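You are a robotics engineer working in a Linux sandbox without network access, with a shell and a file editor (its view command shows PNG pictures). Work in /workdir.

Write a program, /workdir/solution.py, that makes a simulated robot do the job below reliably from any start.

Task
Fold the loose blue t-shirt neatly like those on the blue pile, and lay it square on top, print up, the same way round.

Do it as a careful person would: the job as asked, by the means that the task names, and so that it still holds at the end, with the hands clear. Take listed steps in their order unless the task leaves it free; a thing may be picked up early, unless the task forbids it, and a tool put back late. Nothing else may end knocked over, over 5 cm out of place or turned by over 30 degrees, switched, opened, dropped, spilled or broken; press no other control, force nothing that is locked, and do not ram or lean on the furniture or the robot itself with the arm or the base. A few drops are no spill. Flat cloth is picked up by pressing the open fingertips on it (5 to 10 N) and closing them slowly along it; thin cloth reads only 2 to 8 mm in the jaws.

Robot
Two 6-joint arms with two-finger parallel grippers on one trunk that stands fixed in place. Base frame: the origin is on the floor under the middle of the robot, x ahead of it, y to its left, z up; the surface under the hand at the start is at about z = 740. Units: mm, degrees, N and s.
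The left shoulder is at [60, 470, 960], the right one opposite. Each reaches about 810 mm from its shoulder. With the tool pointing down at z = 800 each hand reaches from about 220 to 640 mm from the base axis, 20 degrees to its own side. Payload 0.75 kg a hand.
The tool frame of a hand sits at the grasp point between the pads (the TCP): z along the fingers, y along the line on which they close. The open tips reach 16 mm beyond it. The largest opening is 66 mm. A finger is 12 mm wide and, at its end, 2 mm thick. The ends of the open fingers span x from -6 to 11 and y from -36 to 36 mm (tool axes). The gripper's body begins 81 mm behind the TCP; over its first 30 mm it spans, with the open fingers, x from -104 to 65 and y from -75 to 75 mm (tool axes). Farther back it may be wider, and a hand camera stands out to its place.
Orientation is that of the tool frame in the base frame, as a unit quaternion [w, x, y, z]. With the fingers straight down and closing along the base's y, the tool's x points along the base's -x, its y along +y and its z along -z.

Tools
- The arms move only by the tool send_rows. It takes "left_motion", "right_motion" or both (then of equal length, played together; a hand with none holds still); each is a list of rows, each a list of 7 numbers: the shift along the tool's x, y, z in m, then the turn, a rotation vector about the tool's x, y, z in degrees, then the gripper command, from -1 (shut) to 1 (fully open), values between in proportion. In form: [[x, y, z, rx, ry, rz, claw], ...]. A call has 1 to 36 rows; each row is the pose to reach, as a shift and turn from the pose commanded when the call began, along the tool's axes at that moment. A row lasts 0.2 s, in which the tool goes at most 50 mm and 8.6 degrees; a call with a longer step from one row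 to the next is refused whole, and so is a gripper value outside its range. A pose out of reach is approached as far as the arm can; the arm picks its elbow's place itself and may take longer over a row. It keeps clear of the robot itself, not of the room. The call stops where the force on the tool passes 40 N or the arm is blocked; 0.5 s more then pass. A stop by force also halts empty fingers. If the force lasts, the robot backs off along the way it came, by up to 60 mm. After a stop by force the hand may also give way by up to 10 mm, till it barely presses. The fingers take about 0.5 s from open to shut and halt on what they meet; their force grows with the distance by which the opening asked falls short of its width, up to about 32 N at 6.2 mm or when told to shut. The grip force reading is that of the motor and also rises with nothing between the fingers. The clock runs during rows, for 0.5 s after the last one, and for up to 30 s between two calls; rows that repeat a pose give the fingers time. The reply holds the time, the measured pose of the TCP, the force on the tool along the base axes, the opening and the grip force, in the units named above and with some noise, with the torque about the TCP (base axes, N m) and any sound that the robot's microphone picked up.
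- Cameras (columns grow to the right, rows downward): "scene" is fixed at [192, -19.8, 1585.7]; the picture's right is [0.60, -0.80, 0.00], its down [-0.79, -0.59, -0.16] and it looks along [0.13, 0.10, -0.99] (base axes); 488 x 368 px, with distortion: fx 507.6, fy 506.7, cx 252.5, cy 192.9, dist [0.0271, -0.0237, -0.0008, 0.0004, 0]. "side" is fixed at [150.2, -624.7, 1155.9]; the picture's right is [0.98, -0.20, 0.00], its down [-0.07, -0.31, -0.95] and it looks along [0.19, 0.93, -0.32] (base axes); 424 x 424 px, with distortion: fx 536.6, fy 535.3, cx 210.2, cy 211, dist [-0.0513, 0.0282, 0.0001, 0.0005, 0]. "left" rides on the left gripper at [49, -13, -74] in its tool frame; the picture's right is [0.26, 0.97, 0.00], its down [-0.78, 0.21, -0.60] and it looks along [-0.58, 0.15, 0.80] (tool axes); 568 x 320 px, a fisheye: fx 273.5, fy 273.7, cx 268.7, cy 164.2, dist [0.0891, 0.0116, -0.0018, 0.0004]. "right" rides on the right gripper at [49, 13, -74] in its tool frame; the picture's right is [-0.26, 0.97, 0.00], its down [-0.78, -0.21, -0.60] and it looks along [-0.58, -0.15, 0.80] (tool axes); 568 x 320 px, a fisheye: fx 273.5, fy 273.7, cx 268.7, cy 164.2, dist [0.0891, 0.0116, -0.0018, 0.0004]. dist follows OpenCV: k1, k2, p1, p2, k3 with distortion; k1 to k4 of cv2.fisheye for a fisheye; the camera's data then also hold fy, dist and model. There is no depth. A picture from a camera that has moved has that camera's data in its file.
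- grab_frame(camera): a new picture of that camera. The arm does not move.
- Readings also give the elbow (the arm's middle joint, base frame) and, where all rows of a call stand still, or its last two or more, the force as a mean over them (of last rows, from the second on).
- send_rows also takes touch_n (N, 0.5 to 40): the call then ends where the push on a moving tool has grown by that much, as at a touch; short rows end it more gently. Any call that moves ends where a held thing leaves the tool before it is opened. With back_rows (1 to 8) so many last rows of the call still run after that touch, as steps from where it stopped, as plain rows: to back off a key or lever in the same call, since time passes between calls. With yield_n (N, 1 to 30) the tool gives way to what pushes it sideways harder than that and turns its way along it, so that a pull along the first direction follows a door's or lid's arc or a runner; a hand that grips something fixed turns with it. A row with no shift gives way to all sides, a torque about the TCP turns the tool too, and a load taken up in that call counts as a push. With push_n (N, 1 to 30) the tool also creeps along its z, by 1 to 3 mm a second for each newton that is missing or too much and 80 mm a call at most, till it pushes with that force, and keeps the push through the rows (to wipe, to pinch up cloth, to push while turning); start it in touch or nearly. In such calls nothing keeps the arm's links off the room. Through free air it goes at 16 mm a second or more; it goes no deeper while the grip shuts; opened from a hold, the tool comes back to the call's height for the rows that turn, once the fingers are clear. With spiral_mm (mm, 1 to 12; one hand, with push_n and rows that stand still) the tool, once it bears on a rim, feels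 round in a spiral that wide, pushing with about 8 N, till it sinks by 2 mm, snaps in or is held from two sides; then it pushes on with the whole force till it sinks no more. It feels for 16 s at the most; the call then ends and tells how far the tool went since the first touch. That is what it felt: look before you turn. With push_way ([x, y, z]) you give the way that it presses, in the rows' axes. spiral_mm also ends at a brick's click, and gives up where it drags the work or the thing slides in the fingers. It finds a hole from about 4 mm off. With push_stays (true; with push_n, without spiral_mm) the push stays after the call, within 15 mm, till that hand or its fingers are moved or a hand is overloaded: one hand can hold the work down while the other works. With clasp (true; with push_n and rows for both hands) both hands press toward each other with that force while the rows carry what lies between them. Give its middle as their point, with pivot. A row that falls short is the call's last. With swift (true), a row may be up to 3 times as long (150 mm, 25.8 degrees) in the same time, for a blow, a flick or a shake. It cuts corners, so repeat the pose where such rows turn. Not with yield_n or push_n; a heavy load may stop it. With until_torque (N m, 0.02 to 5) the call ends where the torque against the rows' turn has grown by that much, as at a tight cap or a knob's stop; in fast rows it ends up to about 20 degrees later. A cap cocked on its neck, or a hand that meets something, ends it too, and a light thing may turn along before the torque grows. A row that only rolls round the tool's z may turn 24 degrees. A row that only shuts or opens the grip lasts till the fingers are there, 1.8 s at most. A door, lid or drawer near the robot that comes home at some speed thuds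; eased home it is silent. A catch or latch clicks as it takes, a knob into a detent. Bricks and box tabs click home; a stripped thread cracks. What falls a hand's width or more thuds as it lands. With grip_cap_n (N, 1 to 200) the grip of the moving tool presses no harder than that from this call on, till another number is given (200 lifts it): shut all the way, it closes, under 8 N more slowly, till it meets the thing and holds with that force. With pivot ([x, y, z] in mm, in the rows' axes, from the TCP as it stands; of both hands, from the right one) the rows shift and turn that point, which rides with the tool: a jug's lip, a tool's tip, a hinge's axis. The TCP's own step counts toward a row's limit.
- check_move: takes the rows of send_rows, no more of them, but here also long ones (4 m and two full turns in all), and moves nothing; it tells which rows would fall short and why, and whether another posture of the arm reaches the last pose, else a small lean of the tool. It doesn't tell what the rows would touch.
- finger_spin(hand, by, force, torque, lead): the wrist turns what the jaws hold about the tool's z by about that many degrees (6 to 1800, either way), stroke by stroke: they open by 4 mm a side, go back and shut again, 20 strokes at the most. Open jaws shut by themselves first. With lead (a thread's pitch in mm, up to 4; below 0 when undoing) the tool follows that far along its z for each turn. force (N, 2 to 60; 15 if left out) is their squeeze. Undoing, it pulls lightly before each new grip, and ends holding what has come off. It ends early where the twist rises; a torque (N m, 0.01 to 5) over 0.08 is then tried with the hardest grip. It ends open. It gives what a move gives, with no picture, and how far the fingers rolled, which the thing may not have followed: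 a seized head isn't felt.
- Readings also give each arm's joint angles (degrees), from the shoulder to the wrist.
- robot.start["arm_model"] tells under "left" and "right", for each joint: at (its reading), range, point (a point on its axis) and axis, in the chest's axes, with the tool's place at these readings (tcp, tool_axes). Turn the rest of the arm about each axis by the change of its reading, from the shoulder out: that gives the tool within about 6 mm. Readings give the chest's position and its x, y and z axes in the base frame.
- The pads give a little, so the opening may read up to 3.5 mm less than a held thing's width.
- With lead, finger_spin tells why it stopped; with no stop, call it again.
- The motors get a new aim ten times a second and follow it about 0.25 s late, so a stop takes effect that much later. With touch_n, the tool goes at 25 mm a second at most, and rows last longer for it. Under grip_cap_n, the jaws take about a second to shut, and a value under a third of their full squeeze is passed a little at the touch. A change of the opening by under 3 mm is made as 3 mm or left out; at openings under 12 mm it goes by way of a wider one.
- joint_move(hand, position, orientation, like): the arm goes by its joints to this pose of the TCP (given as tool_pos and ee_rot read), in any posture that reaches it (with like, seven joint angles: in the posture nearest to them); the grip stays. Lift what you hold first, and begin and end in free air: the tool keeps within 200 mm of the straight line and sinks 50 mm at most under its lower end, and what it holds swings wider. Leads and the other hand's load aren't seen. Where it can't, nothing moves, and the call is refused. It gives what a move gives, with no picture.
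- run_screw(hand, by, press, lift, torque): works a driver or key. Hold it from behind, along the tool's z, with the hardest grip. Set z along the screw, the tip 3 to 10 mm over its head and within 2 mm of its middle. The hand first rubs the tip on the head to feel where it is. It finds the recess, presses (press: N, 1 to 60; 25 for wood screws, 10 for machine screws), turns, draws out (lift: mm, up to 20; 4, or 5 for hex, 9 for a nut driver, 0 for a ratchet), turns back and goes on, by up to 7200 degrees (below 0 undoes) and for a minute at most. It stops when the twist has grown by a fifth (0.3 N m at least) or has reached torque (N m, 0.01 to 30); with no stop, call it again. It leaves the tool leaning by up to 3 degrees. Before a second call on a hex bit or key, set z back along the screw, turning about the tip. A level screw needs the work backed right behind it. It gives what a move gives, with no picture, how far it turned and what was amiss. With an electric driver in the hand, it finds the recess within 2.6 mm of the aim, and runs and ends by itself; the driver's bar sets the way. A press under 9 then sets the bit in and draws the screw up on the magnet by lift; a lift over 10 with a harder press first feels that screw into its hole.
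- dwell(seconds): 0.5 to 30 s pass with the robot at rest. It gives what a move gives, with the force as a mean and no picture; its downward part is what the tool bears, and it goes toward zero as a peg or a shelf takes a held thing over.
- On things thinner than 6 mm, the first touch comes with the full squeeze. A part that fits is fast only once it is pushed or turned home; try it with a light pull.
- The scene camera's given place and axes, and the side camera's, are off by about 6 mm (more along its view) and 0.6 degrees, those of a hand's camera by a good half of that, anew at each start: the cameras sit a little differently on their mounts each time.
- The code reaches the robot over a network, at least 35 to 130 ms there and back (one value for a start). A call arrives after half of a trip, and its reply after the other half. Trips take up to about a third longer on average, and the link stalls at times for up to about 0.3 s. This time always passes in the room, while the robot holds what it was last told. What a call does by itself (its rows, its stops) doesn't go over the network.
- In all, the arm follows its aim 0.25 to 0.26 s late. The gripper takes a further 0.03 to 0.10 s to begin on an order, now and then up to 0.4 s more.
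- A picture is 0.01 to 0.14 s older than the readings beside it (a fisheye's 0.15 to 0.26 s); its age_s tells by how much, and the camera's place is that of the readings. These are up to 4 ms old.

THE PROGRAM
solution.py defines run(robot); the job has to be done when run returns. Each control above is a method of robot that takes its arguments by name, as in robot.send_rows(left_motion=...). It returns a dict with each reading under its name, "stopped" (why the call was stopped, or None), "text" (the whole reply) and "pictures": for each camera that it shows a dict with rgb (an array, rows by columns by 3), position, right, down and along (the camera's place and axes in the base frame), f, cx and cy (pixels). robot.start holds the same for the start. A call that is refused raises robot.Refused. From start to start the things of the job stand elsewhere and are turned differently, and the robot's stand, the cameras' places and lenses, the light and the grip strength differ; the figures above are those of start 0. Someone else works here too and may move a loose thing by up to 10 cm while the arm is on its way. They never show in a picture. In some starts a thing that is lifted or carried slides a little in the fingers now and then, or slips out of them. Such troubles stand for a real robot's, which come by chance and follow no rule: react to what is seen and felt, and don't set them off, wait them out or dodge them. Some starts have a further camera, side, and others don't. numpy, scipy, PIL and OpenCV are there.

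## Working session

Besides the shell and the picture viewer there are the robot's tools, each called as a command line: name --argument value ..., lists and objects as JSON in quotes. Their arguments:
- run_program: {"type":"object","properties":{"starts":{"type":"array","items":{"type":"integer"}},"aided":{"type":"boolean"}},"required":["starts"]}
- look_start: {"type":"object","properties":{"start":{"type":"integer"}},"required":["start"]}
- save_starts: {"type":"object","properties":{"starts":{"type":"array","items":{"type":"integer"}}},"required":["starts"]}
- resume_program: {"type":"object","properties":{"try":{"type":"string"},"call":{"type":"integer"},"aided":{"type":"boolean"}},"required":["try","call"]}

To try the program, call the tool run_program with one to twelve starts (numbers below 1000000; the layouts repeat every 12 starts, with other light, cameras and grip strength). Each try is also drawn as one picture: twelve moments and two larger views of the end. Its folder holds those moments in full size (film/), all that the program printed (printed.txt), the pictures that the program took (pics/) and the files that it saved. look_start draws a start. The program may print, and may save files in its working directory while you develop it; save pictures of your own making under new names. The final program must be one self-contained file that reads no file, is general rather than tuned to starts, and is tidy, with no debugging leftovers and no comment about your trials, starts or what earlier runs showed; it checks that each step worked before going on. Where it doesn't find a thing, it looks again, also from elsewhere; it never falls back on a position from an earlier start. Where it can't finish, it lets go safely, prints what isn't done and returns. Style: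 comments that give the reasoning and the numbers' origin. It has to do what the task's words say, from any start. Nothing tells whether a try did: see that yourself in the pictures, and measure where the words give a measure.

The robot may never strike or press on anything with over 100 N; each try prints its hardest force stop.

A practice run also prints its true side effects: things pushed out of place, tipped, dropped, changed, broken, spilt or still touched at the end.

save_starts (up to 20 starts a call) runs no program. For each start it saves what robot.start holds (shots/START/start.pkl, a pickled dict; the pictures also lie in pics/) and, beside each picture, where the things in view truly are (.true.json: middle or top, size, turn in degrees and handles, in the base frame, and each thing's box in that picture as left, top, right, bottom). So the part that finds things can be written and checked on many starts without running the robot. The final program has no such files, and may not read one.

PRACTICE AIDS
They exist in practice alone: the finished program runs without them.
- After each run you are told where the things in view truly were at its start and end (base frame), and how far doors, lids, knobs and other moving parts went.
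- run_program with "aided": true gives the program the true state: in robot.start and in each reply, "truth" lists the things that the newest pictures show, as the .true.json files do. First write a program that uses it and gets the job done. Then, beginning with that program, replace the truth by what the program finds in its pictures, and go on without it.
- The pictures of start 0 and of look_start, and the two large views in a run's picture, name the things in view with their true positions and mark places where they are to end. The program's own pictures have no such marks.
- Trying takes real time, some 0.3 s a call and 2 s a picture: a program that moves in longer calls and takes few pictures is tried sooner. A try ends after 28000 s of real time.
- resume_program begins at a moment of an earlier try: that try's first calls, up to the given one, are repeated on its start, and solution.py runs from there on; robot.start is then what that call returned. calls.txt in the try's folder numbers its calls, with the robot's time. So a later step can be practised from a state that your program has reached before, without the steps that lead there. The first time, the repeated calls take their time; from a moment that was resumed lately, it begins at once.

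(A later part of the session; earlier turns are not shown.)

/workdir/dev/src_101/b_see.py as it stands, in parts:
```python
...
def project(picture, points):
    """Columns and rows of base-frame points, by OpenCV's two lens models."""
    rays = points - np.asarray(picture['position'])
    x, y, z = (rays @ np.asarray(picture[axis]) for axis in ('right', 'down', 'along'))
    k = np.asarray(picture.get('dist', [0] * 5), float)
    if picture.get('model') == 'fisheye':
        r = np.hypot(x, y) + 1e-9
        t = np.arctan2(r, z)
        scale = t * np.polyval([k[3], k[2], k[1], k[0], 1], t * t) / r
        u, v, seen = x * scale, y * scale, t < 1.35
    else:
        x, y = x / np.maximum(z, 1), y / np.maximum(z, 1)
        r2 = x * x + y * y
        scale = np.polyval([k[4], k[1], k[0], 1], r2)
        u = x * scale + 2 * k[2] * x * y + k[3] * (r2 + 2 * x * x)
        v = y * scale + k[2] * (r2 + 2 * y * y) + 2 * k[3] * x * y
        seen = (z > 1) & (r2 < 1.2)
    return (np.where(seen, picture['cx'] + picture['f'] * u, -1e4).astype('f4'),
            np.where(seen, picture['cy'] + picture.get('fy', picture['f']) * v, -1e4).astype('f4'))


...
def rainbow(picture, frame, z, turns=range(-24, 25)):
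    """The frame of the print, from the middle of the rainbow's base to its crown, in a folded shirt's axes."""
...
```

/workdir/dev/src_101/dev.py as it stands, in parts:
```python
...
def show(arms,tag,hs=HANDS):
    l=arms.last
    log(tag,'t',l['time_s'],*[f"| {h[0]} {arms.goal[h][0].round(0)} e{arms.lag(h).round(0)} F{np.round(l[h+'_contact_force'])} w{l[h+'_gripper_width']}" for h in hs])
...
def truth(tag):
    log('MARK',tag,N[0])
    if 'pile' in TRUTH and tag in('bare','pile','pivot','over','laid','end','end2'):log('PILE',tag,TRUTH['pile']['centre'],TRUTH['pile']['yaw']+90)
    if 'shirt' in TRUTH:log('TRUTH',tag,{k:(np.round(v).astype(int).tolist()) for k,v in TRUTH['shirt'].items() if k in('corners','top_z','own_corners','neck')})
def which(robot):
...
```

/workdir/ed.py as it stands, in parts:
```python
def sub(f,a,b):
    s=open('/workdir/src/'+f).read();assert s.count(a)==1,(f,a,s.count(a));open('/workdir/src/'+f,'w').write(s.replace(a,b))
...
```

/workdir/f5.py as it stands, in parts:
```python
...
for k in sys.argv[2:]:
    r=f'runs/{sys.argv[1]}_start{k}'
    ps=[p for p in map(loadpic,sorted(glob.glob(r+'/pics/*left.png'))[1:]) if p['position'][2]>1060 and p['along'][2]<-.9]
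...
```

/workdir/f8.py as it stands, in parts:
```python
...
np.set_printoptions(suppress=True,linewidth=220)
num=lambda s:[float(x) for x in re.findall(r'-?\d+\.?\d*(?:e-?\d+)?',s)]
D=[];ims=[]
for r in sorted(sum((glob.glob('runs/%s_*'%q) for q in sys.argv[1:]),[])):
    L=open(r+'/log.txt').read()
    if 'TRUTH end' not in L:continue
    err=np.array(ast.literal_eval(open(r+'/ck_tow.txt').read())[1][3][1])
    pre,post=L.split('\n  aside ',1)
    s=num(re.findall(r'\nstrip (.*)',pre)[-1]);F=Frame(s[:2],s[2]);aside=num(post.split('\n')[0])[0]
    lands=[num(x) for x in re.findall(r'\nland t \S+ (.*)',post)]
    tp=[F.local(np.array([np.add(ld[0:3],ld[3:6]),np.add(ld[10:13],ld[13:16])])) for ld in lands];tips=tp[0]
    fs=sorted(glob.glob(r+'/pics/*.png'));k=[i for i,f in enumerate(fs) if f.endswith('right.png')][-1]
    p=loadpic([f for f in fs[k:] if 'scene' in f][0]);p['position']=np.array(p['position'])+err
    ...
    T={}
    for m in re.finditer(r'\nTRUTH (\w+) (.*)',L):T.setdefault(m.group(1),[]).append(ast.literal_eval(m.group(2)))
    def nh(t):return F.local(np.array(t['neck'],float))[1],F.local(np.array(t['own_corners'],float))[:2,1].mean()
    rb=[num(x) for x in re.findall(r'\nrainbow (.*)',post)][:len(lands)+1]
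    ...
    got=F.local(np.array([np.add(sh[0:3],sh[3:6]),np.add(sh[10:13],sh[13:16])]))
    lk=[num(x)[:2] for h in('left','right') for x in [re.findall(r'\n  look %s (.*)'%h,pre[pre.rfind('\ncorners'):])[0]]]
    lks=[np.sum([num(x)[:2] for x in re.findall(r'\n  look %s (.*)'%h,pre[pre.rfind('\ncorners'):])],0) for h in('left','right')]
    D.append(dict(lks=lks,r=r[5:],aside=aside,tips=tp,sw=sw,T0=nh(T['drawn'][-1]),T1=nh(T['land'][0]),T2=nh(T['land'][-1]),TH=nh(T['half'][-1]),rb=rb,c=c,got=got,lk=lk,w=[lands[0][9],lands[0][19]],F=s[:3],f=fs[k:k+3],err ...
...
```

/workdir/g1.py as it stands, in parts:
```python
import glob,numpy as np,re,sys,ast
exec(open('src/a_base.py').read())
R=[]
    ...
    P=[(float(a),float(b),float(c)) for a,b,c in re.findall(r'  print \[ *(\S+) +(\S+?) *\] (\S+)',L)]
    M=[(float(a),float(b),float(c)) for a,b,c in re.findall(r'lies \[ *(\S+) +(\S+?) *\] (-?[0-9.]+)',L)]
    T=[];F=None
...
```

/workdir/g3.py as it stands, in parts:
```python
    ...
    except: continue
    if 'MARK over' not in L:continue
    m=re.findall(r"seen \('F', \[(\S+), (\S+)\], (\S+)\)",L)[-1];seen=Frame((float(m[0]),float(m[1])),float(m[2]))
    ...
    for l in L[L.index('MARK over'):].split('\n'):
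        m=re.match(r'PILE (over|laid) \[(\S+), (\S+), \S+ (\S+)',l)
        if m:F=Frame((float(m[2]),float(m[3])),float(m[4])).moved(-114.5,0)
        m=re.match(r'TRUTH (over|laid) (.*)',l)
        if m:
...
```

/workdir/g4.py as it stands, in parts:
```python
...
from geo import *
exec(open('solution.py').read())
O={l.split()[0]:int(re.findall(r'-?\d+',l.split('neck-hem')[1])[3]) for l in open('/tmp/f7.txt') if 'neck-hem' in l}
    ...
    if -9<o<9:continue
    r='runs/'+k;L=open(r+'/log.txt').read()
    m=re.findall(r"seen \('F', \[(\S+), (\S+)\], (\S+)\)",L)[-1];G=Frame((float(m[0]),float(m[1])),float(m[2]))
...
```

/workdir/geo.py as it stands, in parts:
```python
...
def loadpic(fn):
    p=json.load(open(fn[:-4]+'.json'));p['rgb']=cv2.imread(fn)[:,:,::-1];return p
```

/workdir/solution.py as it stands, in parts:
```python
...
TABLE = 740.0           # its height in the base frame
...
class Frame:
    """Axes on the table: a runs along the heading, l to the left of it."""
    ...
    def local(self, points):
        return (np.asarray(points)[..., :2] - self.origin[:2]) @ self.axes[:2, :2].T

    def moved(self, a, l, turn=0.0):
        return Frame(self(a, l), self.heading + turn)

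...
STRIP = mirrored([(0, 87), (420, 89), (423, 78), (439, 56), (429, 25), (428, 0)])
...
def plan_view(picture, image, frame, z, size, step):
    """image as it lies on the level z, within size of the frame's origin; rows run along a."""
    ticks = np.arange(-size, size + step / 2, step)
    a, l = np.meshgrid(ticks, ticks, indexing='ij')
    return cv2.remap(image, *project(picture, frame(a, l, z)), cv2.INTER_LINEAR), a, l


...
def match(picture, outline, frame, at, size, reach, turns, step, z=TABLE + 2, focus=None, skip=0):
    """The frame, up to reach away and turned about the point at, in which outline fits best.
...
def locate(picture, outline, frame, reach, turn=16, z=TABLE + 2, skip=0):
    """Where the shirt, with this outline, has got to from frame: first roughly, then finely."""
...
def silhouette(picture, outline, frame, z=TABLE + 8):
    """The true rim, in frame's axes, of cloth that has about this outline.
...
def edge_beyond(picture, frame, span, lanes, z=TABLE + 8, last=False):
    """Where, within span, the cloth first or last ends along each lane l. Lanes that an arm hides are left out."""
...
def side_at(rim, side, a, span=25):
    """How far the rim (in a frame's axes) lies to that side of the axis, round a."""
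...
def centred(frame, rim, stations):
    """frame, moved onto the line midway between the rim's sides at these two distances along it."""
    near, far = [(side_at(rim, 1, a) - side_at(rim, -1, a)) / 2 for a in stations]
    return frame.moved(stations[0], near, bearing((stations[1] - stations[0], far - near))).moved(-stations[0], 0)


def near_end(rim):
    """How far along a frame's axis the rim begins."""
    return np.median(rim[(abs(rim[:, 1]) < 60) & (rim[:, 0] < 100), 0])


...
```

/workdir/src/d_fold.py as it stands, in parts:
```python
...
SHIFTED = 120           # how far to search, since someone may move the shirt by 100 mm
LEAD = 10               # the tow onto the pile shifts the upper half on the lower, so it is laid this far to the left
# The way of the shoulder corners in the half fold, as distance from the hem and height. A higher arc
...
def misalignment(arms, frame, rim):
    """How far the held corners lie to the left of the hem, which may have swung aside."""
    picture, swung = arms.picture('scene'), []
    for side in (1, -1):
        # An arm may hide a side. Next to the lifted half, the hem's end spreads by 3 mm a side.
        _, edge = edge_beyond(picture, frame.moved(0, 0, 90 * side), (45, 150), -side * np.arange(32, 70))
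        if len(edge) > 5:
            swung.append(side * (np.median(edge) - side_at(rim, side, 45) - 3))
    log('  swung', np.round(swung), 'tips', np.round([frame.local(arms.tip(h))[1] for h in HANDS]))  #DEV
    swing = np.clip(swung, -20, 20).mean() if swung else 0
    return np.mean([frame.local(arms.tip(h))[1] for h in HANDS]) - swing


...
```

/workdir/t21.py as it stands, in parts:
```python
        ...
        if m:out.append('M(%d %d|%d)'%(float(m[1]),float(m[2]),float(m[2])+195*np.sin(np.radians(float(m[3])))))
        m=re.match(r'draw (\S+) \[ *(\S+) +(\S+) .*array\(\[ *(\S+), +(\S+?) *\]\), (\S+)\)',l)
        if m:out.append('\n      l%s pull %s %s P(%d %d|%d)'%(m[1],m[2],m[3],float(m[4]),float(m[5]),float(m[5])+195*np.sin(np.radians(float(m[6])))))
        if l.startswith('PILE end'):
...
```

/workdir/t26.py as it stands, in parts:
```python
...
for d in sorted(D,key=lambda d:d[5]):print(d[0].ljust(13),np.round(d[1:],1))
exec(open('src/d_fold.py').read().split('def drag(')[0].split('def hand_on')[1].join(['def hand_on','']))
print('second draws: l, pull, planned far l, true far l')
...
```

View /workdir/m.png

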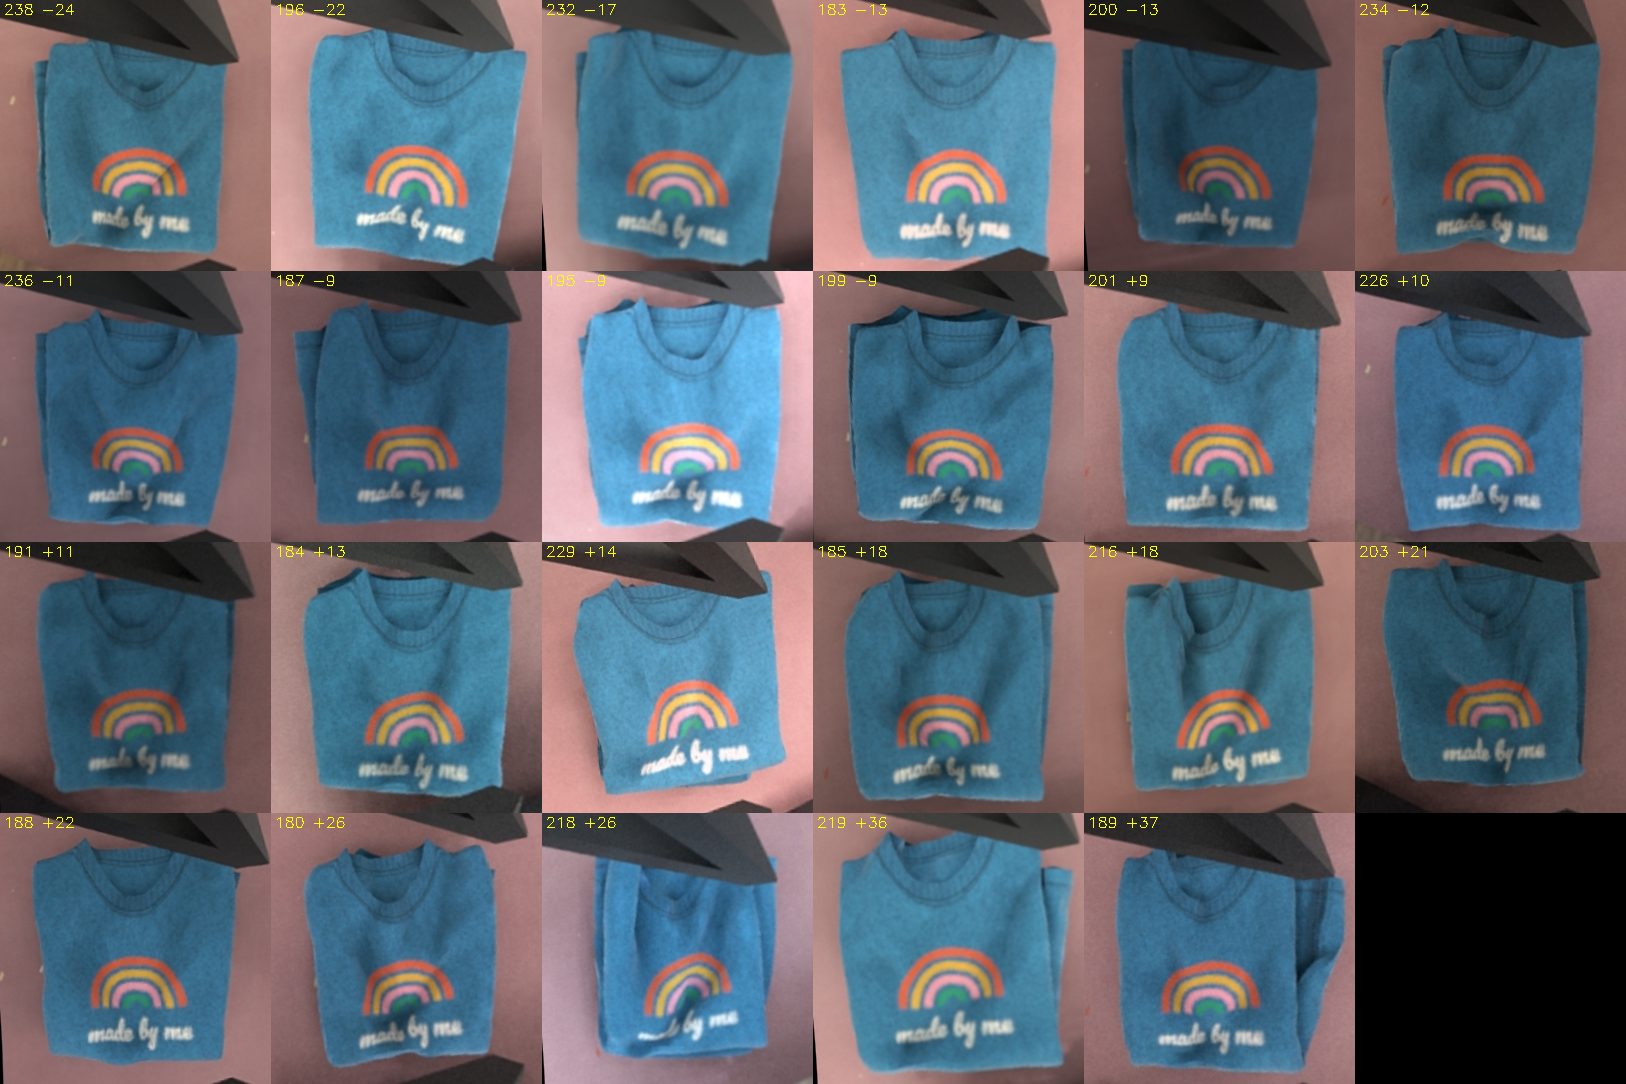

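```bash
cd /workdir; cat > g5.py <<'E'
import glob,cv2,numpy as np,sys
from geo import *
exec(open('solution.py').read())
rows=[]
for k in sys.argv[2:]:
    r=f'runs/{sys.argv[1]}_start{k}'
    fs=[f for f in sorted(glob.glob(r+'/pics/*.png')) if '/000_' not in f]
    j=[i for i,f in enumerate(fs) if f.endswith('right.png')][-1]
    before=[f for f in fs[:j] if 'scene' in f][-1]
    after=[]
    for f in fs[j+1:]:
        if 'scene' not in f:break
        after.append(f)
    p=loadpic(before);F=locate(p,STRIP,Frame((210,0),0),120,z=TABLE+8)
    for _ in range(2):
        rim=silhouette(p,STRIP,F);F=centred(F,rim,(70,360)).moved(near_end(rim),0)
    rim=silhouette(p,STRIP,F)
    sw=[]
    q=loadpic(after[1])
    for side in(1,-1):
        _,e=edge_beyond(q,F.moved(0,0,90*side),(45,150),-side*np.arange(32,70));sw.append(round(side*(np.median(e)-side_at(rim,side,45)-3)) if len(e)>5 else None)
    print(k,F.origin.round(),round(F.heading),[f.split('/')[-1][:3] for f in after],sw,'w',[(side_at(rim,1,a).__round__(),side_at(rim,-1,a).__round__()) for a in(45,220,400)])
    row=[]
    for f in [before,after[1],after[-2],after[-1]]:
        p=loadpic(f)
        im=np.ascontiguousarray(plan_view(p,np.ascontiguousarray(p['rgb'][:,:,::-1]),F.moved(130,0),TABLE+8,160,.8)[0][::-1,::-1])
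        for l in(-88,0,88):cv2.line(im,(int(200-l/.8),0),(int(200-l/.8),400),(0,255,255),1)
        cv2.putText(im,k+' '+f.split('/')[-1][:3],(3,14),0,0.45,(0,255,255),1);row.append(im)
    rows.append(np.hstack(row))
cv2.imwrite('m1.png',np.vstack(rows[:3]))
E
python g5.py 101 246 248 250 240 241 242 243 244 245 247 249 251
```

```text
246 [190. -55.   0.] 6 ['071', '074', '075', '077', '082'] [None, None] w [(88, 87), (83, 86), (85, 85)]
248 [198. -61.   0.] 9 ['074', '077', '078', '080', '085'] [-4, -10] w [(87, 88), (80, 86), (80, 82)]
250 [202.  51.   0.] -6 ['068', '071', '072', '074', '079'] [0, 6] w [(86, 88), (89, 85), (86, 85)]
240 [201. -14.   0.] 4 ['073', '076', '077', '079', '084'] [-2, None] w [(84, 86), (87, 86), (88, 89)]
241 [174.  45.   0.] -3 ['076', '079', '080', '082', '087'] [-4, -10] w [(88, 88), (91, 92), (91, 90)]
242 [195.  61.   0.] -4 ['075', '078', '079', '081', '086'] [-2, -2] w [(83, 87), (88, 83), (85, 86)]
243 [196.  44.   0.] -7 ['068', '071', '072', '074', '079'] [-2, -8] w [(83, 84), (90, 86), (87, 87)]
244 [203.  45.   0.] -7 ['075', '078', '079', '081', '086'] [2, 4] w [(83, 84), (89, 82), (85, 86)]
245 [216. -66.   0.] 8 ['082', '085', '086', '088', '093'] [-6, -4] w [(82, 80), (82, 85), (84, 83)]
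247 [216.  53.   0.] -8 ['050', '053', '054', '056', '061'] [0, 0] w [(86, 86), (83, 82), (84, 83)]
249 [206.  29.   0.] -5 ['063', '066', '067', '069', '074'] [6, 2] w [(85, 88), (87, 86), (85, 86)]
251 [186.  40.   0.] -5 ['069', '072', '073', '075', '080'] [4, None] w [(81, 85), (87, 82), (85, 85)]
```

View /workdir/m1.png

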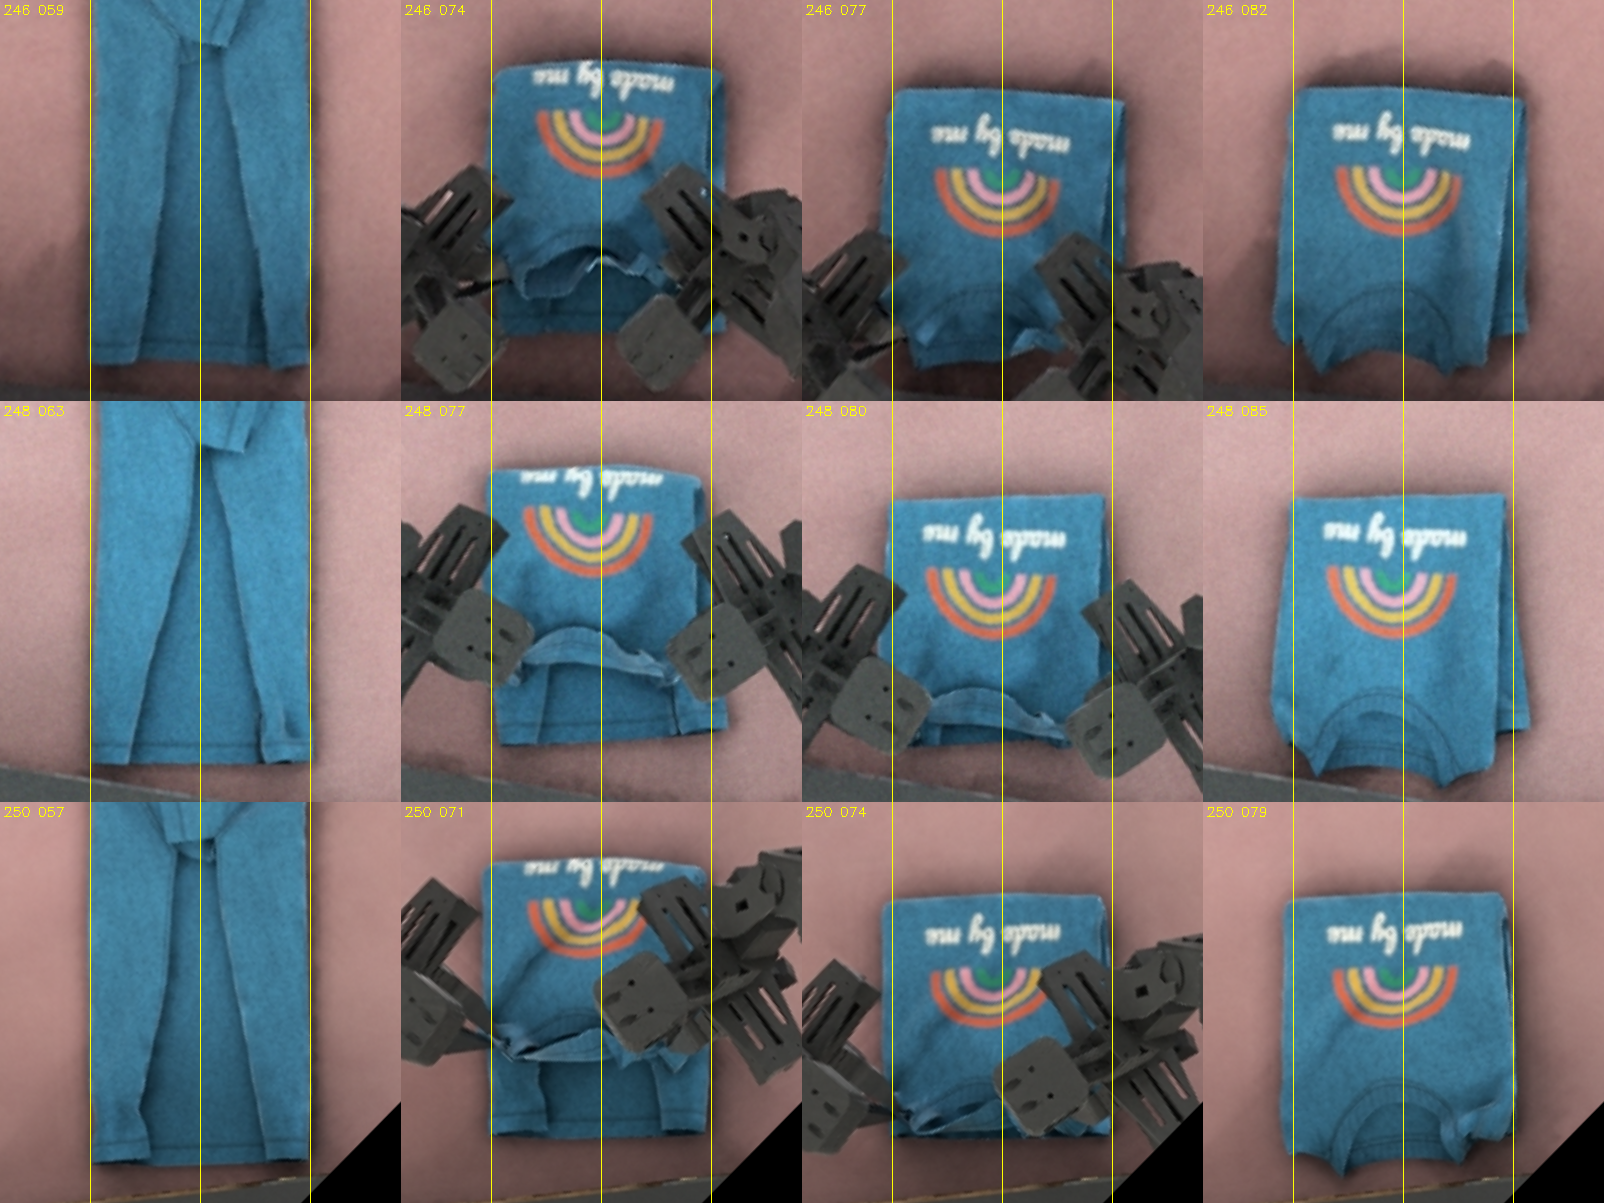

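```bash
cd /workdir; grep -n "^def edge_beyond" -A22 src/b_see.py; cat > g6.py <<'E'
import glob,numpy as np,re,sys,ast,cv2,pickle
from geo import loadpic
exec(open('solution.py').read())
num=lambda s:[float(x) for x in re.findall(r'-?\d+\.?\d*(?:e-?\d+)?',s)]
D=[]
for r in sorted(sum((glob.glob('runs/%s_*'%q) for q in sys.argv[2:]),[])):
    L=open(r+'/log.txt').read()
    if 'TRUTH end' not in L:continue
    err=np.array(ast.literal_eval(open(r+'/ck_tow.txt').read())[1][3][1])
    pre,post=L.split('\n  aside ',1)
    s=num(re.findall(r'\nstrip (.*)',pre)[-1]);F=Frame(s[:2],s[2]);aside=num(post.split('\n')[0])[0]
    lands=[num(x) for x in re.findall(r'\nland t \S+ (.*)',post)]
    tp=[F.local(np.array([np.add(ld[0:3],ld[3:6]),np.add(ld[10:13],ld[13:16])])) for ld in lands];tips=tp[0]
    fs=sorted(glob.glob(r+'/pics/*.png'));k=[i for i,f in enumerate(fs) if f.endswith('right.png')][-1]
    def sc(f):
        p=loadpic(f);p['position']=np.array(p['position'])+err;return p
    k0=[i for i,f in enumerate(fs[:k]) if f.endswith('right.png')]
    after=[]
    for f in fs[k+1:]:
        if 'scene' not in f:break
        after.append(f)
    n=len(lands);p=sc(after[-1-n]);p2=sc(after[-2]);p3=sc(after[-1])
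    def sides(p,lanes,z):
        o=[]
        for side in(1,-1):
            _,e=edge_beyond(p,F.moved(0,0,90*side),(45,150),-side*lanes,z);o.append(side*np.median(e) if len(e)>5 else np.nan)
        return o
    l,ends=edge_beyond(p,F,(150,320),np.arange(-75,76),TABLE+15,last=True);end=np.median(ends)
    l2,ends2=edge_beyond(p2,F,(150,320),np.arange(-75,76),TABLE+15,last=True);end2=np.median(ends2)
    hl,he=edge_beyond(p,F.moved(0,0,180),(-70,20),np.arange(-80,81),TABLE+4)
    slope=np.polyfit(-hl,-he,1)[0] if len(hl)>40 else np.nan
    hem=-np.median(he) if len(hl)>5 else np.nan
    T={}
    for m in re.finditer(r'\nTRUTH (\w+) (.*)',L):T.setdefault(m.group(1),[]).append(ast.literal_eval(m.group(2)))
    def nh(t):return F.local(np.array(t['neck'],float))[1],F.local(np.array(t['own_corners'],float))[:2,1].mean()
    lks=[np.sum([num(x)[:2] for x in re.findall(r'\n  look %s (.*)'%h,pre[pre.rfind('\ncorners'):])],0) for h in('left','right')]
    rb=rainbow(p2,F.moved(end2,0,180),TABLE+28)
    D.append(dict(r=r[5:],F=s,aside=aside,tips=tp,lks=lks,hemS=sides(p,np.arange(32,70),TABLE+8),hemW=sides(p,np.arange(10,70),TABLE+8),mid=sides(p,np.arange(70,150),TABLE+8),
      fold=sides(p,np.arange(int(end)-40,int(end)-8),TABLE+15),fold2=sides(p2,np.arange(int(end2)-40,int(end2)-8),TABLE+12),mid2=sides(p2,np.arange(int(end2)-110,int(end2)-60),TABLE+12),
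      rb=(*rb.origin[:2],rb.heading),slope=slope,hem=hem,fs=np.polyfit(l,ends,1)[0],fs2=np.polyfit(l2,ends2,1)[0],
      half=[sides(p3,np.arange(a,a+40),TABLE+12) for a in(35,100,170)],
      T0=nh(T['drawn'][-1]),T1=nh(T['land'][0]),T2=nh(T['land'][-1]),TH=nh(T['half'][-1])))
pickle.dump(D,open(sys.argv[1],'wb'));print(len(D))
E
(python g6.py /tmp/a.pkl 089 090 096 & python g6.py /tmp/b.pkl 097 099 100; wait)
```

```text
160:def edge_beyond(picture, frame, span, lanes, z=TABLE + 8, last=False):
161-    """Where, within span, the cloth first or last ends along each lane l. Lanes that an arm hides are left out."""
162-    steps = np.arange(*span)
163-    seen = cv2.remap(evidence(picture), *project(picture, frame(steps, lanes[:, None], z)), cv2.INTER_LINEAR)
164-    # An end is cloth with bare table right behind it.
165-    table = ndimage.minimum_filter1d(seen < -0.3, 8, axis=1)
166-    ends = (seen[:, :-10] > 0) & (seen[:, 1:-9] <= 0) & table[:, 10:]
167-    clear = ends.any(axis=1)
168-    found = ends.cumsum(axis=1).argmax(axis=1) if last else ends.argmax(axis=1)
169-    return lanes[clear], steps[found[clear]] + 0.5
170-
171-
172-def line_through(xs, ys, ends, wish):
173-    """The best line's values at the two ends. Where too little shows, it is taken to lie as wished."""
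174-    share = (xs - ends[0]) / (ends[1] - ends[0])
175-    return np.linalg.lstsq(np.r_[np.c_[1 - share, share], 0.5 * np.eye(2)], np.r_[ys, 0.5 * wish], rcond=None)[0]
176-
177-
178-def side_at(rim, side, a, span=25):
179-    """How far the rim (in a frame's axes) lies to that side of the axis, round a."""
180-    near = rim[(abs(rim[:, 0] - a) < span) & (side * rim[:, 1] > 0)]
181-    if len(near) < span:
182-        raise Trouble('an edge of the shirt is missing')
36
Traceback (most recent call last):
  File "/workdir/g6.py", line 22, in <module>
    n=len(lands);p=sc(after[-1-n]);p2=sc(after[-2]);p3=sc(after[-1])
                      ~~~~~^^^^^^
IndexError: list index out of range
```

```bash
cd /workdir; python - <<'E'
s=open('g6.py').read()
a=s.index("    after=[]");b=s.index("    n=len(lands)")
s=s[:a]+'''    import json
    top=[i for i,f in enumerate(fs) if i>k and f.endswith('left.png')][0]
    after=[f for f in fs[:top] if 'scene' in f]
'''+s[b:]
open('g6.py','w').write(s)
E
(python g6.py /tmp/a.pkl 089 090 096 & python g6.py /tmp/b.pkl 097 099 100; wait); cat > g7.py <<'E'
import pickle,numpy as np,warnings
warnings.simplefilter('ignore')
np.set_printoptions(suppress=True,linewidth=220)
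D=pickle.load(open('/tmp/a.pkl','rb'))+pickle.load(open('/tmp/b.pkl','rb'))
g=lambda f:np.array([f(d) for d in D],float)
aside=g(lambda d:d['aside']);tips=g(lambda d:d['tips'][0][:,1].mean());tips2=g(lambda d:d['tips'][-1][:,1].mean())
n0,h0=g(lambda d:d['T0']).T;n1,h1=g(lambda d:d['T1']).T;n2,h2=g(lambda d:d['T2']).T;nH,hH=g(lambda d:d['TH']).T
def reg(name,y,*X):
    A=np.c_[np.ones(len(y)),*X];ok=np.isfinite(A).all(1);c=np.linalg.lstsq(A[ok],y[ok],rcond=None)[0];n=ok.sum()
    print(name,n,c.round(2),'sd',y[ok].std().round(1),'->',((y[ok]-A[ok]@c).std()*np.sqrt(n/(n-A.shape[1]))).round(1))
w=g(lambda d:d['F'][4])/2;wm=g(lambda d:d['F'][6])/2
V={}
for k in('hemS','hemW','mid','fold','fold2','mid2'):
    v=g(lambda d:d[k]);print(k,'seen',np.isfinite(v).mean(0).round(2),np.isfinite(v).any(1).mean().round(2),np.nanmean(v,0).round(1),np.nanstd(v,0).round(1))
    v=v-np.outer(w if 'hem' in k else wm,[1,-1]);print('   ',np.nanmean(v,0).round(1));V[k]=np.nanmean(v-np.nanmean(v,0),1)
    reg('  h1-h0~'+k,h1-h0,V[k])
slope=g(lambda d:d['slope'])*200;fs=g(lambda d:d['fs'])*200;fs2=g(lambda d:d['fs2'])*200
reg('h~fold,slope',h1-h0,V['fold'],slope);reg('h~fold,fs',h1-h0,V['fold'],fs);reg('h~fold,hem',h1-h0,V['fold'],V['hemW']);reg('h~fold,hem,slope',h1-h0,V['fold'],V['hemW'],slope)
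a2=g(lambda d:(d['lks'][0][1]+d['lks'][1][1])/2)
tH=(nH-n0)-(hH-h0);oH=nH-hH
Z=lambda v:np.nan_to_num(v-np.nanmean(v))
y0=g(lambda d:d['F'][1]);hd=g(lambda d:d['F'][2])
for nm,y in(('tH',tH),('oH',oH)):
    reg(nm,y,tips2,a2)
    for k in('hemS','hemW','mid','fold'):reg(nm+' '+k,y,tips2,a2,Z(V[k]))
    reg(nm+' hemW fold',y,tips2,a2,Z(V['hemW']),Z(V['fold']));reg(nm+' hemW fold slope fs',y,tips2,a2,Z(V['hemW']),Z(V['fold']),Z(slope),Z(fs))
    reg(nm+' hemW fold y0',y,tips2,a2,Z(V['hemW']),Z(V['fold']),y0/50)
    rb=g(lambda d:d['rb'])
    reg(nm+' 2nd',y,tips2,a2,Z(V['hemW']),Z(V['fold2']),rb[:,1],rb[:,2]);reg(nm+' rb only',y,Z(V['hemW']),Z(V['fold2']),rb[:,1],rb[:,2]);reg(nm+' 2nd fs2',y,tips2,a2,Z(V['hemW']),Z(V['fold2']),rb[:,1],rb[:,2],fs2)
E
python g7.py
```

```text
36
numpy/_core/fromnumeric.py:3860: RuntimeWarning: Mean of empty slice.
  return _methods._mean(a, axis=axis, dtype=dtype,
numpy/_core/_methods.py:144: RuntimeWarning: invalid value encountered in scalar divide
  ret = ret.dtype.type(ret / rcount)
numpy/_core/_methods.py:144: RuntimeWarning: invalid value encountered in divide
  ret = ret.dtype.type(ret / rcount)
Traceback (most recent call last):
  File "/workdir/g6.py", line 36, in <module>
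    rb=rainbow(p2,F.moved(end2,0,180),TABLE+28)
  File "<string>", line 399, in rainbow
Trouble: the print does not show
Traceback (most recent call last):
  File "/workdir/g7.py", line 4, in <module>
    D=pickle.load(open('/tmp/a.pkl','rb'))+pickle.load(open('/tmp/b.pkl','rb'))
                                                       ~~~~^^^^^^^^^^^^^^^^^^^
FileNotFoundError: [Errno 2] No such file or directory: '/tmp/b.pkl'
```

```bash
cd /workdir; python - <<'E'
s=open('g6.py').read()
s=s.replace("    rb=rainbow(p2,F.moved(end2,0,180),TABLE+28)\n","    try:rb=rainbow(p2,F.moved(end2,0,180),TABLE+28)\n    except Trouble:print('skip',r,[f[-14:] for f in after[-4:]],n);continue\n")
open('g6.py','w').write(s)
E
python g6.py /tmp/b.pkl 097 099 100 2>&1 | grep -v Warn; python g7.py
```

```text
  return _methods._mean(a, axis=axis, dtype=dtype,
  ret = ret.dtype.type(ret / rcount)
  ret = ret.dtype.type(ret / rcount)
skip runs/100_start236 ['/040_scene.png', '/042_scene.png', '/046_scene.png', '/062_scene.png'] 2
35
hemS seen [0.9 0.9] 0.94 [ 87.2 -87.7] [4.2 4.9]
    [ 2.5 -3.1]
  h1-h0~hemS 67 [0.88 1.13] sd 5.1 -> 2.5
hemW seen [0.93 0.9 ] 0.96 [ 86.8 -87.5] [4.3 5.1]
    [ 2.2 -2.8]
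  h1-h0~hemW 68 [0.88 1.13] sd 5.1 -> 2.4
mid seen [0.62 0.66] 0.8 [ 91.7 -88.6] [6.6 4.3]
    [ 5.8 -2.6]
  h1-h0~mid 57 [0.82 0.61] sd 5.1 -> 4.4
fold seen [0.79 0.66] 0.87 [ 91.4 -88.5] [5.5 5.2]
    [ 5.6 -2.3]
  h1-h0~fold 62 [1.33 0.46] sd 4.8 -> 4.3
fold2 seen [1.   0.97] 1.0 [ 93.9 -87.5] [6.1 6. ]
    [ 8.1 -1.7]
  h1-h0~fold2 71 [0.93 0.61] sd 5.1 -> 3.8
mid2 seen [0.39 0.28] 0.52 [ 95.6 -91.8] [5.9 5.5]
    [10.  -5.6]
  h1-h0~mid2 37 [0.33 0.59] sd 5.4 -> 4.3
h~fold,slope 62 [0.82 0.64 0.42] sd 4.8 -> 3.5
h~fold,fs 62 [ 1.32  0.45 -0.01] sd 4.8 -> 4.3
h~fold,hem 59 [0.95 0.08 1.05] sd 4.8 -> 2.3
h~fold,hem,slope 59 [0.81 0.22 0.91 0.2 ] sd 4.8 -> 2.1
tH 71 [ 6.77  0.35 -0.57] sd 9.3 -> 8.6
tH hemS 71 [ 4.6   0.79 -0.51 -1.16] sd 9.3 -> 7.8
tH hemW 71 [ 4.31  0.84 -0.53 -1.29] sd 9.3 -> 7.5
tH mid 71 [ 6.43  0.41 -0.58 -0.38] sd 9.3 -> 8.5
tH fold 71 [ 6.65  0.37 -0.56 -0.12] sd 9.3 -> 8.6
tH hemW fold 71 [ 4.31  0.84 -0.54 -1.4   0.23] sd 9.3 -> 7.5
tH hemW fold slope fs 71 [ 3.95  0.87 -0.7  -1.21 -0.13 -0.47 -0.05] sd 9.3 -> 7.0
tH hemW fold y0 71 [ 4.62  0.84 -0.53 -1.16  0.34 -2.22] sd 9.3 -> 7.3
tH 2nd 71 [ 3.01  0.37 -0.04 -1.85  0.19 -0.33 -1.96] sd 9.3 -> 6.1
tH rb only 71 [ 4.29 -1.69  0.23 -0.38 -2.26] sd 9.3 -> 6.3
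tH 2nd fs2 71 [ 2.65  0.41 -0.07 -1.83  0.14 -0.28 -2.1  -0.12] sd 9.3 -> 6.2
oH 71 [ 7.7   0.71 -0.39] sd 11.5 -> 10.6
oH hemS 71 [ 6.9   0.88 -0.37 -0.43] sd 11.5 -> 10.6
oH hemW 71 [ 6.63  0.93 -0.37 -0.56] sd 11.5 -> 10.5
oH mid 71 [ 7.92  0.67 -0.39  0.25] sd 11.5 -> 10.6
oH fold 71 [ 8.18  0.61 -0.43  0.51] sd 11.5 -> 10.4
oH hemW fold 71 [ 6.63  0.92 -0.41 -0.93  0.74] sd 11.5 -> 10.1
oH hemW fold slope fs 71 [ 6.14  0.97 -0.62 -0.67  0.26 -0.63 -0.07] sd 11.5 -> 9.4
oH hemW fold y0 71 [ 6.51  0.92 -0.42 -1.02  0.7   0.83] sd 11.5 -> 10.1
oH 2nd 71 [ 5.38  0.11  0.34 -1.86  0.88 -0.43 -3.23] sd 11.5 -> 6.9
oH rb only 71 [ 6.29 -1.76  1.02 -0.37 -2.9 ] sd 11.5 -> 7.0
oH 2nd fs2 71 [ 4.68  0.18  0.27 -1.83  0.79 -0.34 -3.51 -0.24] sd 11.5 -> 6.8
```

```bash
cd /workdir; cat > g8.py <<'E'
import glob,numpy as np,re,sys,ast
exec(open('src/a_base.py').read())
R=[]
for r in sorted(sum((glob.glob('runs/%s_*'%q) for q in sys.argv[1:]),[])):
    L=open(r+'/log.txt').read()
    if 'MARK over' not in L:continue
    M=[(float(a),float(b),float(c)) for a,b,c in re.findall(r'lies \[ *(\S+) +(\S+?) *\] (-?[0-9.]+)',L)]
    Dr=[(float(a),float(b)) for a,b in re.findall(r'\ndraw (\S+) \[ *(\S+)',L)]
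    T=[];N=[]
    for l in L[L.index('MARK over'):].split('\n'):
        m=re.match(r'PILE (over|laid) \[(\S+), (\S+), \S+ (\S+)',l)
        if m:F=Frame((float(m[2]),float(m[3])),float(m[4])).moved(-114.5,0)
        m=re.match(r'TRUTH (over|laid) (.*)',l)
        if m:
            t=ast.literal_eval(m[2]);c=F.local(np.array(t['corners'],float));c=c[np.argsort(c[:,0])]
            T.append((c[:2,0].mean(),c[:2,0].min(),F.local(np.array(t['neck'],float))[0]))
    if len(Dr)+1!=len(M):continue
    R.append((M[-2][0],Dr[-1][1],M[-1][0],*T[-2],*T[-1],int(r[-3:])))
R=np.array(sorted(R));np.set_printoptions(suppress=True);print('Mbefore pull Mafter | T near,min,neck before | after');print(R.round().astype(int))
for lo,hi in((0,26),(26,34),(34,60)):k=(R[:,0]>=lo)&(R[:,0]<hi);print(lo,hi,k.sum(),R[k,:9].mean(0).round(1),R[k,6:9].std(0).round(1))
E
python g8.py 096 097 100; python - <<'E'
import glob,cv2,numpy as np
from geo import *
exec(open('solution.py').read())
r='runs/101_start246/pics/';p=loadpic(r+'059_scene.png');F=locate(p,STRIP,Frame((210,0),0),120,z=TABLE+8)
for _ in range(2):
    rim=silhouette(p,STRIP,F);F=centred(F,rim,(70,360)).moved(near_end(rim),0)
q=loadpic(r+'074_scene.png')
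for side in(1,-1):print(edge_beyond(q,F.moved(0,0,90*side),(45,150),-side*np.arange(10,70)))
E
```

```text
Mbefore pull Mafter | T near,min,neck before | after
[[ 16 -16   0  26  25 231   6   5 210 234]
 [ 25 -25  -2  31  28 237   6   5 212 201]
 [ 26 -26   4  47  41 244  16  11 223 200]
 [ 29 -29  -1  31  29 238  -1  -2 208 202]
 [ 30 -30  -3  33  32 240   0  -2 208 185]
 [ 30 -30   0  29  29 236  -7  -8 205 190]
 [ 31 -31   0  45  41 246  11   5 218 198]
 [ 32 -34   4  42  36 244  16   6 226 197]
 [ 33 -33  -3  39  37 245   1   1 212 239]
 [ 33 -33  -2  47  43 242  10   4 207 199]
 [ 33 -33   2  40  37 244   8   0 217 196]
 [ 33 -33   5  36  34 239   5   1 211 238]
 [ 33 -33  12  44  41 240  23  19 227 203]
 [ 35 -36   1  46  44 238  12  12 214 181]
 [ 35 -35  -1  39  38 243  -4 -11 205 232]
 [ 35 -35  -1  46  40 242   9   5 215 189]
 [ 35 -35   2  42  37 239   7  -1 209 231]
 [ 36 -36  -2  39  37 241   0  -1 211 195]
 [ 36 -36  -2  40  38 244   2   0 212 233]
 [ 36 -36  -2  43  36 243   6   3 215 192]
 [ 36 -36   2  38  33 239   3  -4 215 230]
 [ 37 -37  -4  59  55 250  16  11 218 236]
 [ 37 -37  -1  46  43 247   9   8 219 228]
 [ 37 -37   0  41  40 243   0  -2 205 184]
 [ 37 -36   4  39  38 240   4   1 217 182]
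 [ 38 -39  -5  48  47 246   4   1 212 235]
 [ 39 -39   2  60  54 248  17  15 226 188]
 [ 39 -39   3  51  43 249  13  10 221 186]
 [ 39 -38   5  46  40 245   9   7 219 191]
 [ 40 -50   8  55  51 250  26   8 222 229]
 [ 40 -43  10  49  44 247  22  20 230 193]
 [ 40 -40   6  45  45 243   9   4 211 180]
 [ 40 -40   8  48  44 241  20  17 223 194]
 [ 41 -41   5  39  35 238  -2  -8 213 237]
 [ 42 -42  -6  48  46 249   2  -1 211 183]
 [ 42 -42   0  54  48 249  12   6 218 187]]
0 26 2 [ 20.5 -20.5  -1.   28.6  26.5 233.6   6.1   5.  211.2] [0.  0.4 1.3]
26 34 11 [ 31.2 -31.4   1.6  39.4  36.3 241.7   7.3   3.2 214.6] [8.4 7.  7.3]
34 60 23 [ 37.9 -38.5   1.4  46.   42.4 244.1   8.5   4.4 215.7] [7.6 7.6 6. ]
(array([], dtype=int64), array([], dtype=float64))
(array([23, 24, 25, 26, 27, 28]), array([94.5, 94.5, 95.5, 96.5, 96.5, 97.5]))
```

```bash
cd /workdir; cat > /tmp/e.py <<'E'
from ed import *
sub('d_fold.py','LEAD = 10 ','LEAD = 3  ')
sub('d_fold.py','-side * np.arange(32, 70))','-side * np.arange(10, 70))')
sub('d_fold.py','''    swing = np.clip(swung, -20, 20).mean() if swung else 0
''','''    # The hem's end, under the corners, has swung about a third farther than the sides that show.
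    swing = 1.3 * np.clip(swung, -15, 15).mean() if swung else 0
''')
E
PYTHONPATH=. python /tmp/e.py; python mk.py final; diff dev/solution_101.py solution.py; awk 'length>120' solution.py; python -c "exec(open('solution.py').read())"; cp solution.py dev/solution_102.py; rm -rf dev/src_102; cp -r src dev/src_102
```

```text
652c652
< LEAD = 10               # the tow onto the pile shifts the upper half on the lower, so it is laid this far to the left
---
> LEAD = 3                # the tow onto the pile shifts the upper half on the lower, so it is laid this far to the left
830c830
<         _, edge = edge_beyond(picture, frame.moved(0, 0, 90 * side), (45, 150), -side * np.arange(32, 70))
---
>         _, edge = edge_beyond(picture, frame.moved(0, 0, 90 * side), (45, 150), -side * np.arange(10, 70))
833c833,834
<     swing = np.clip(swung, -20, 20).mean() if swung else 0
---
>     # The hem's end, under the corners, has swung about a third farther than the sides that show.
>     swing = 1.3 * np.clip(swung, -15, 15).mean() if swung else 0
```

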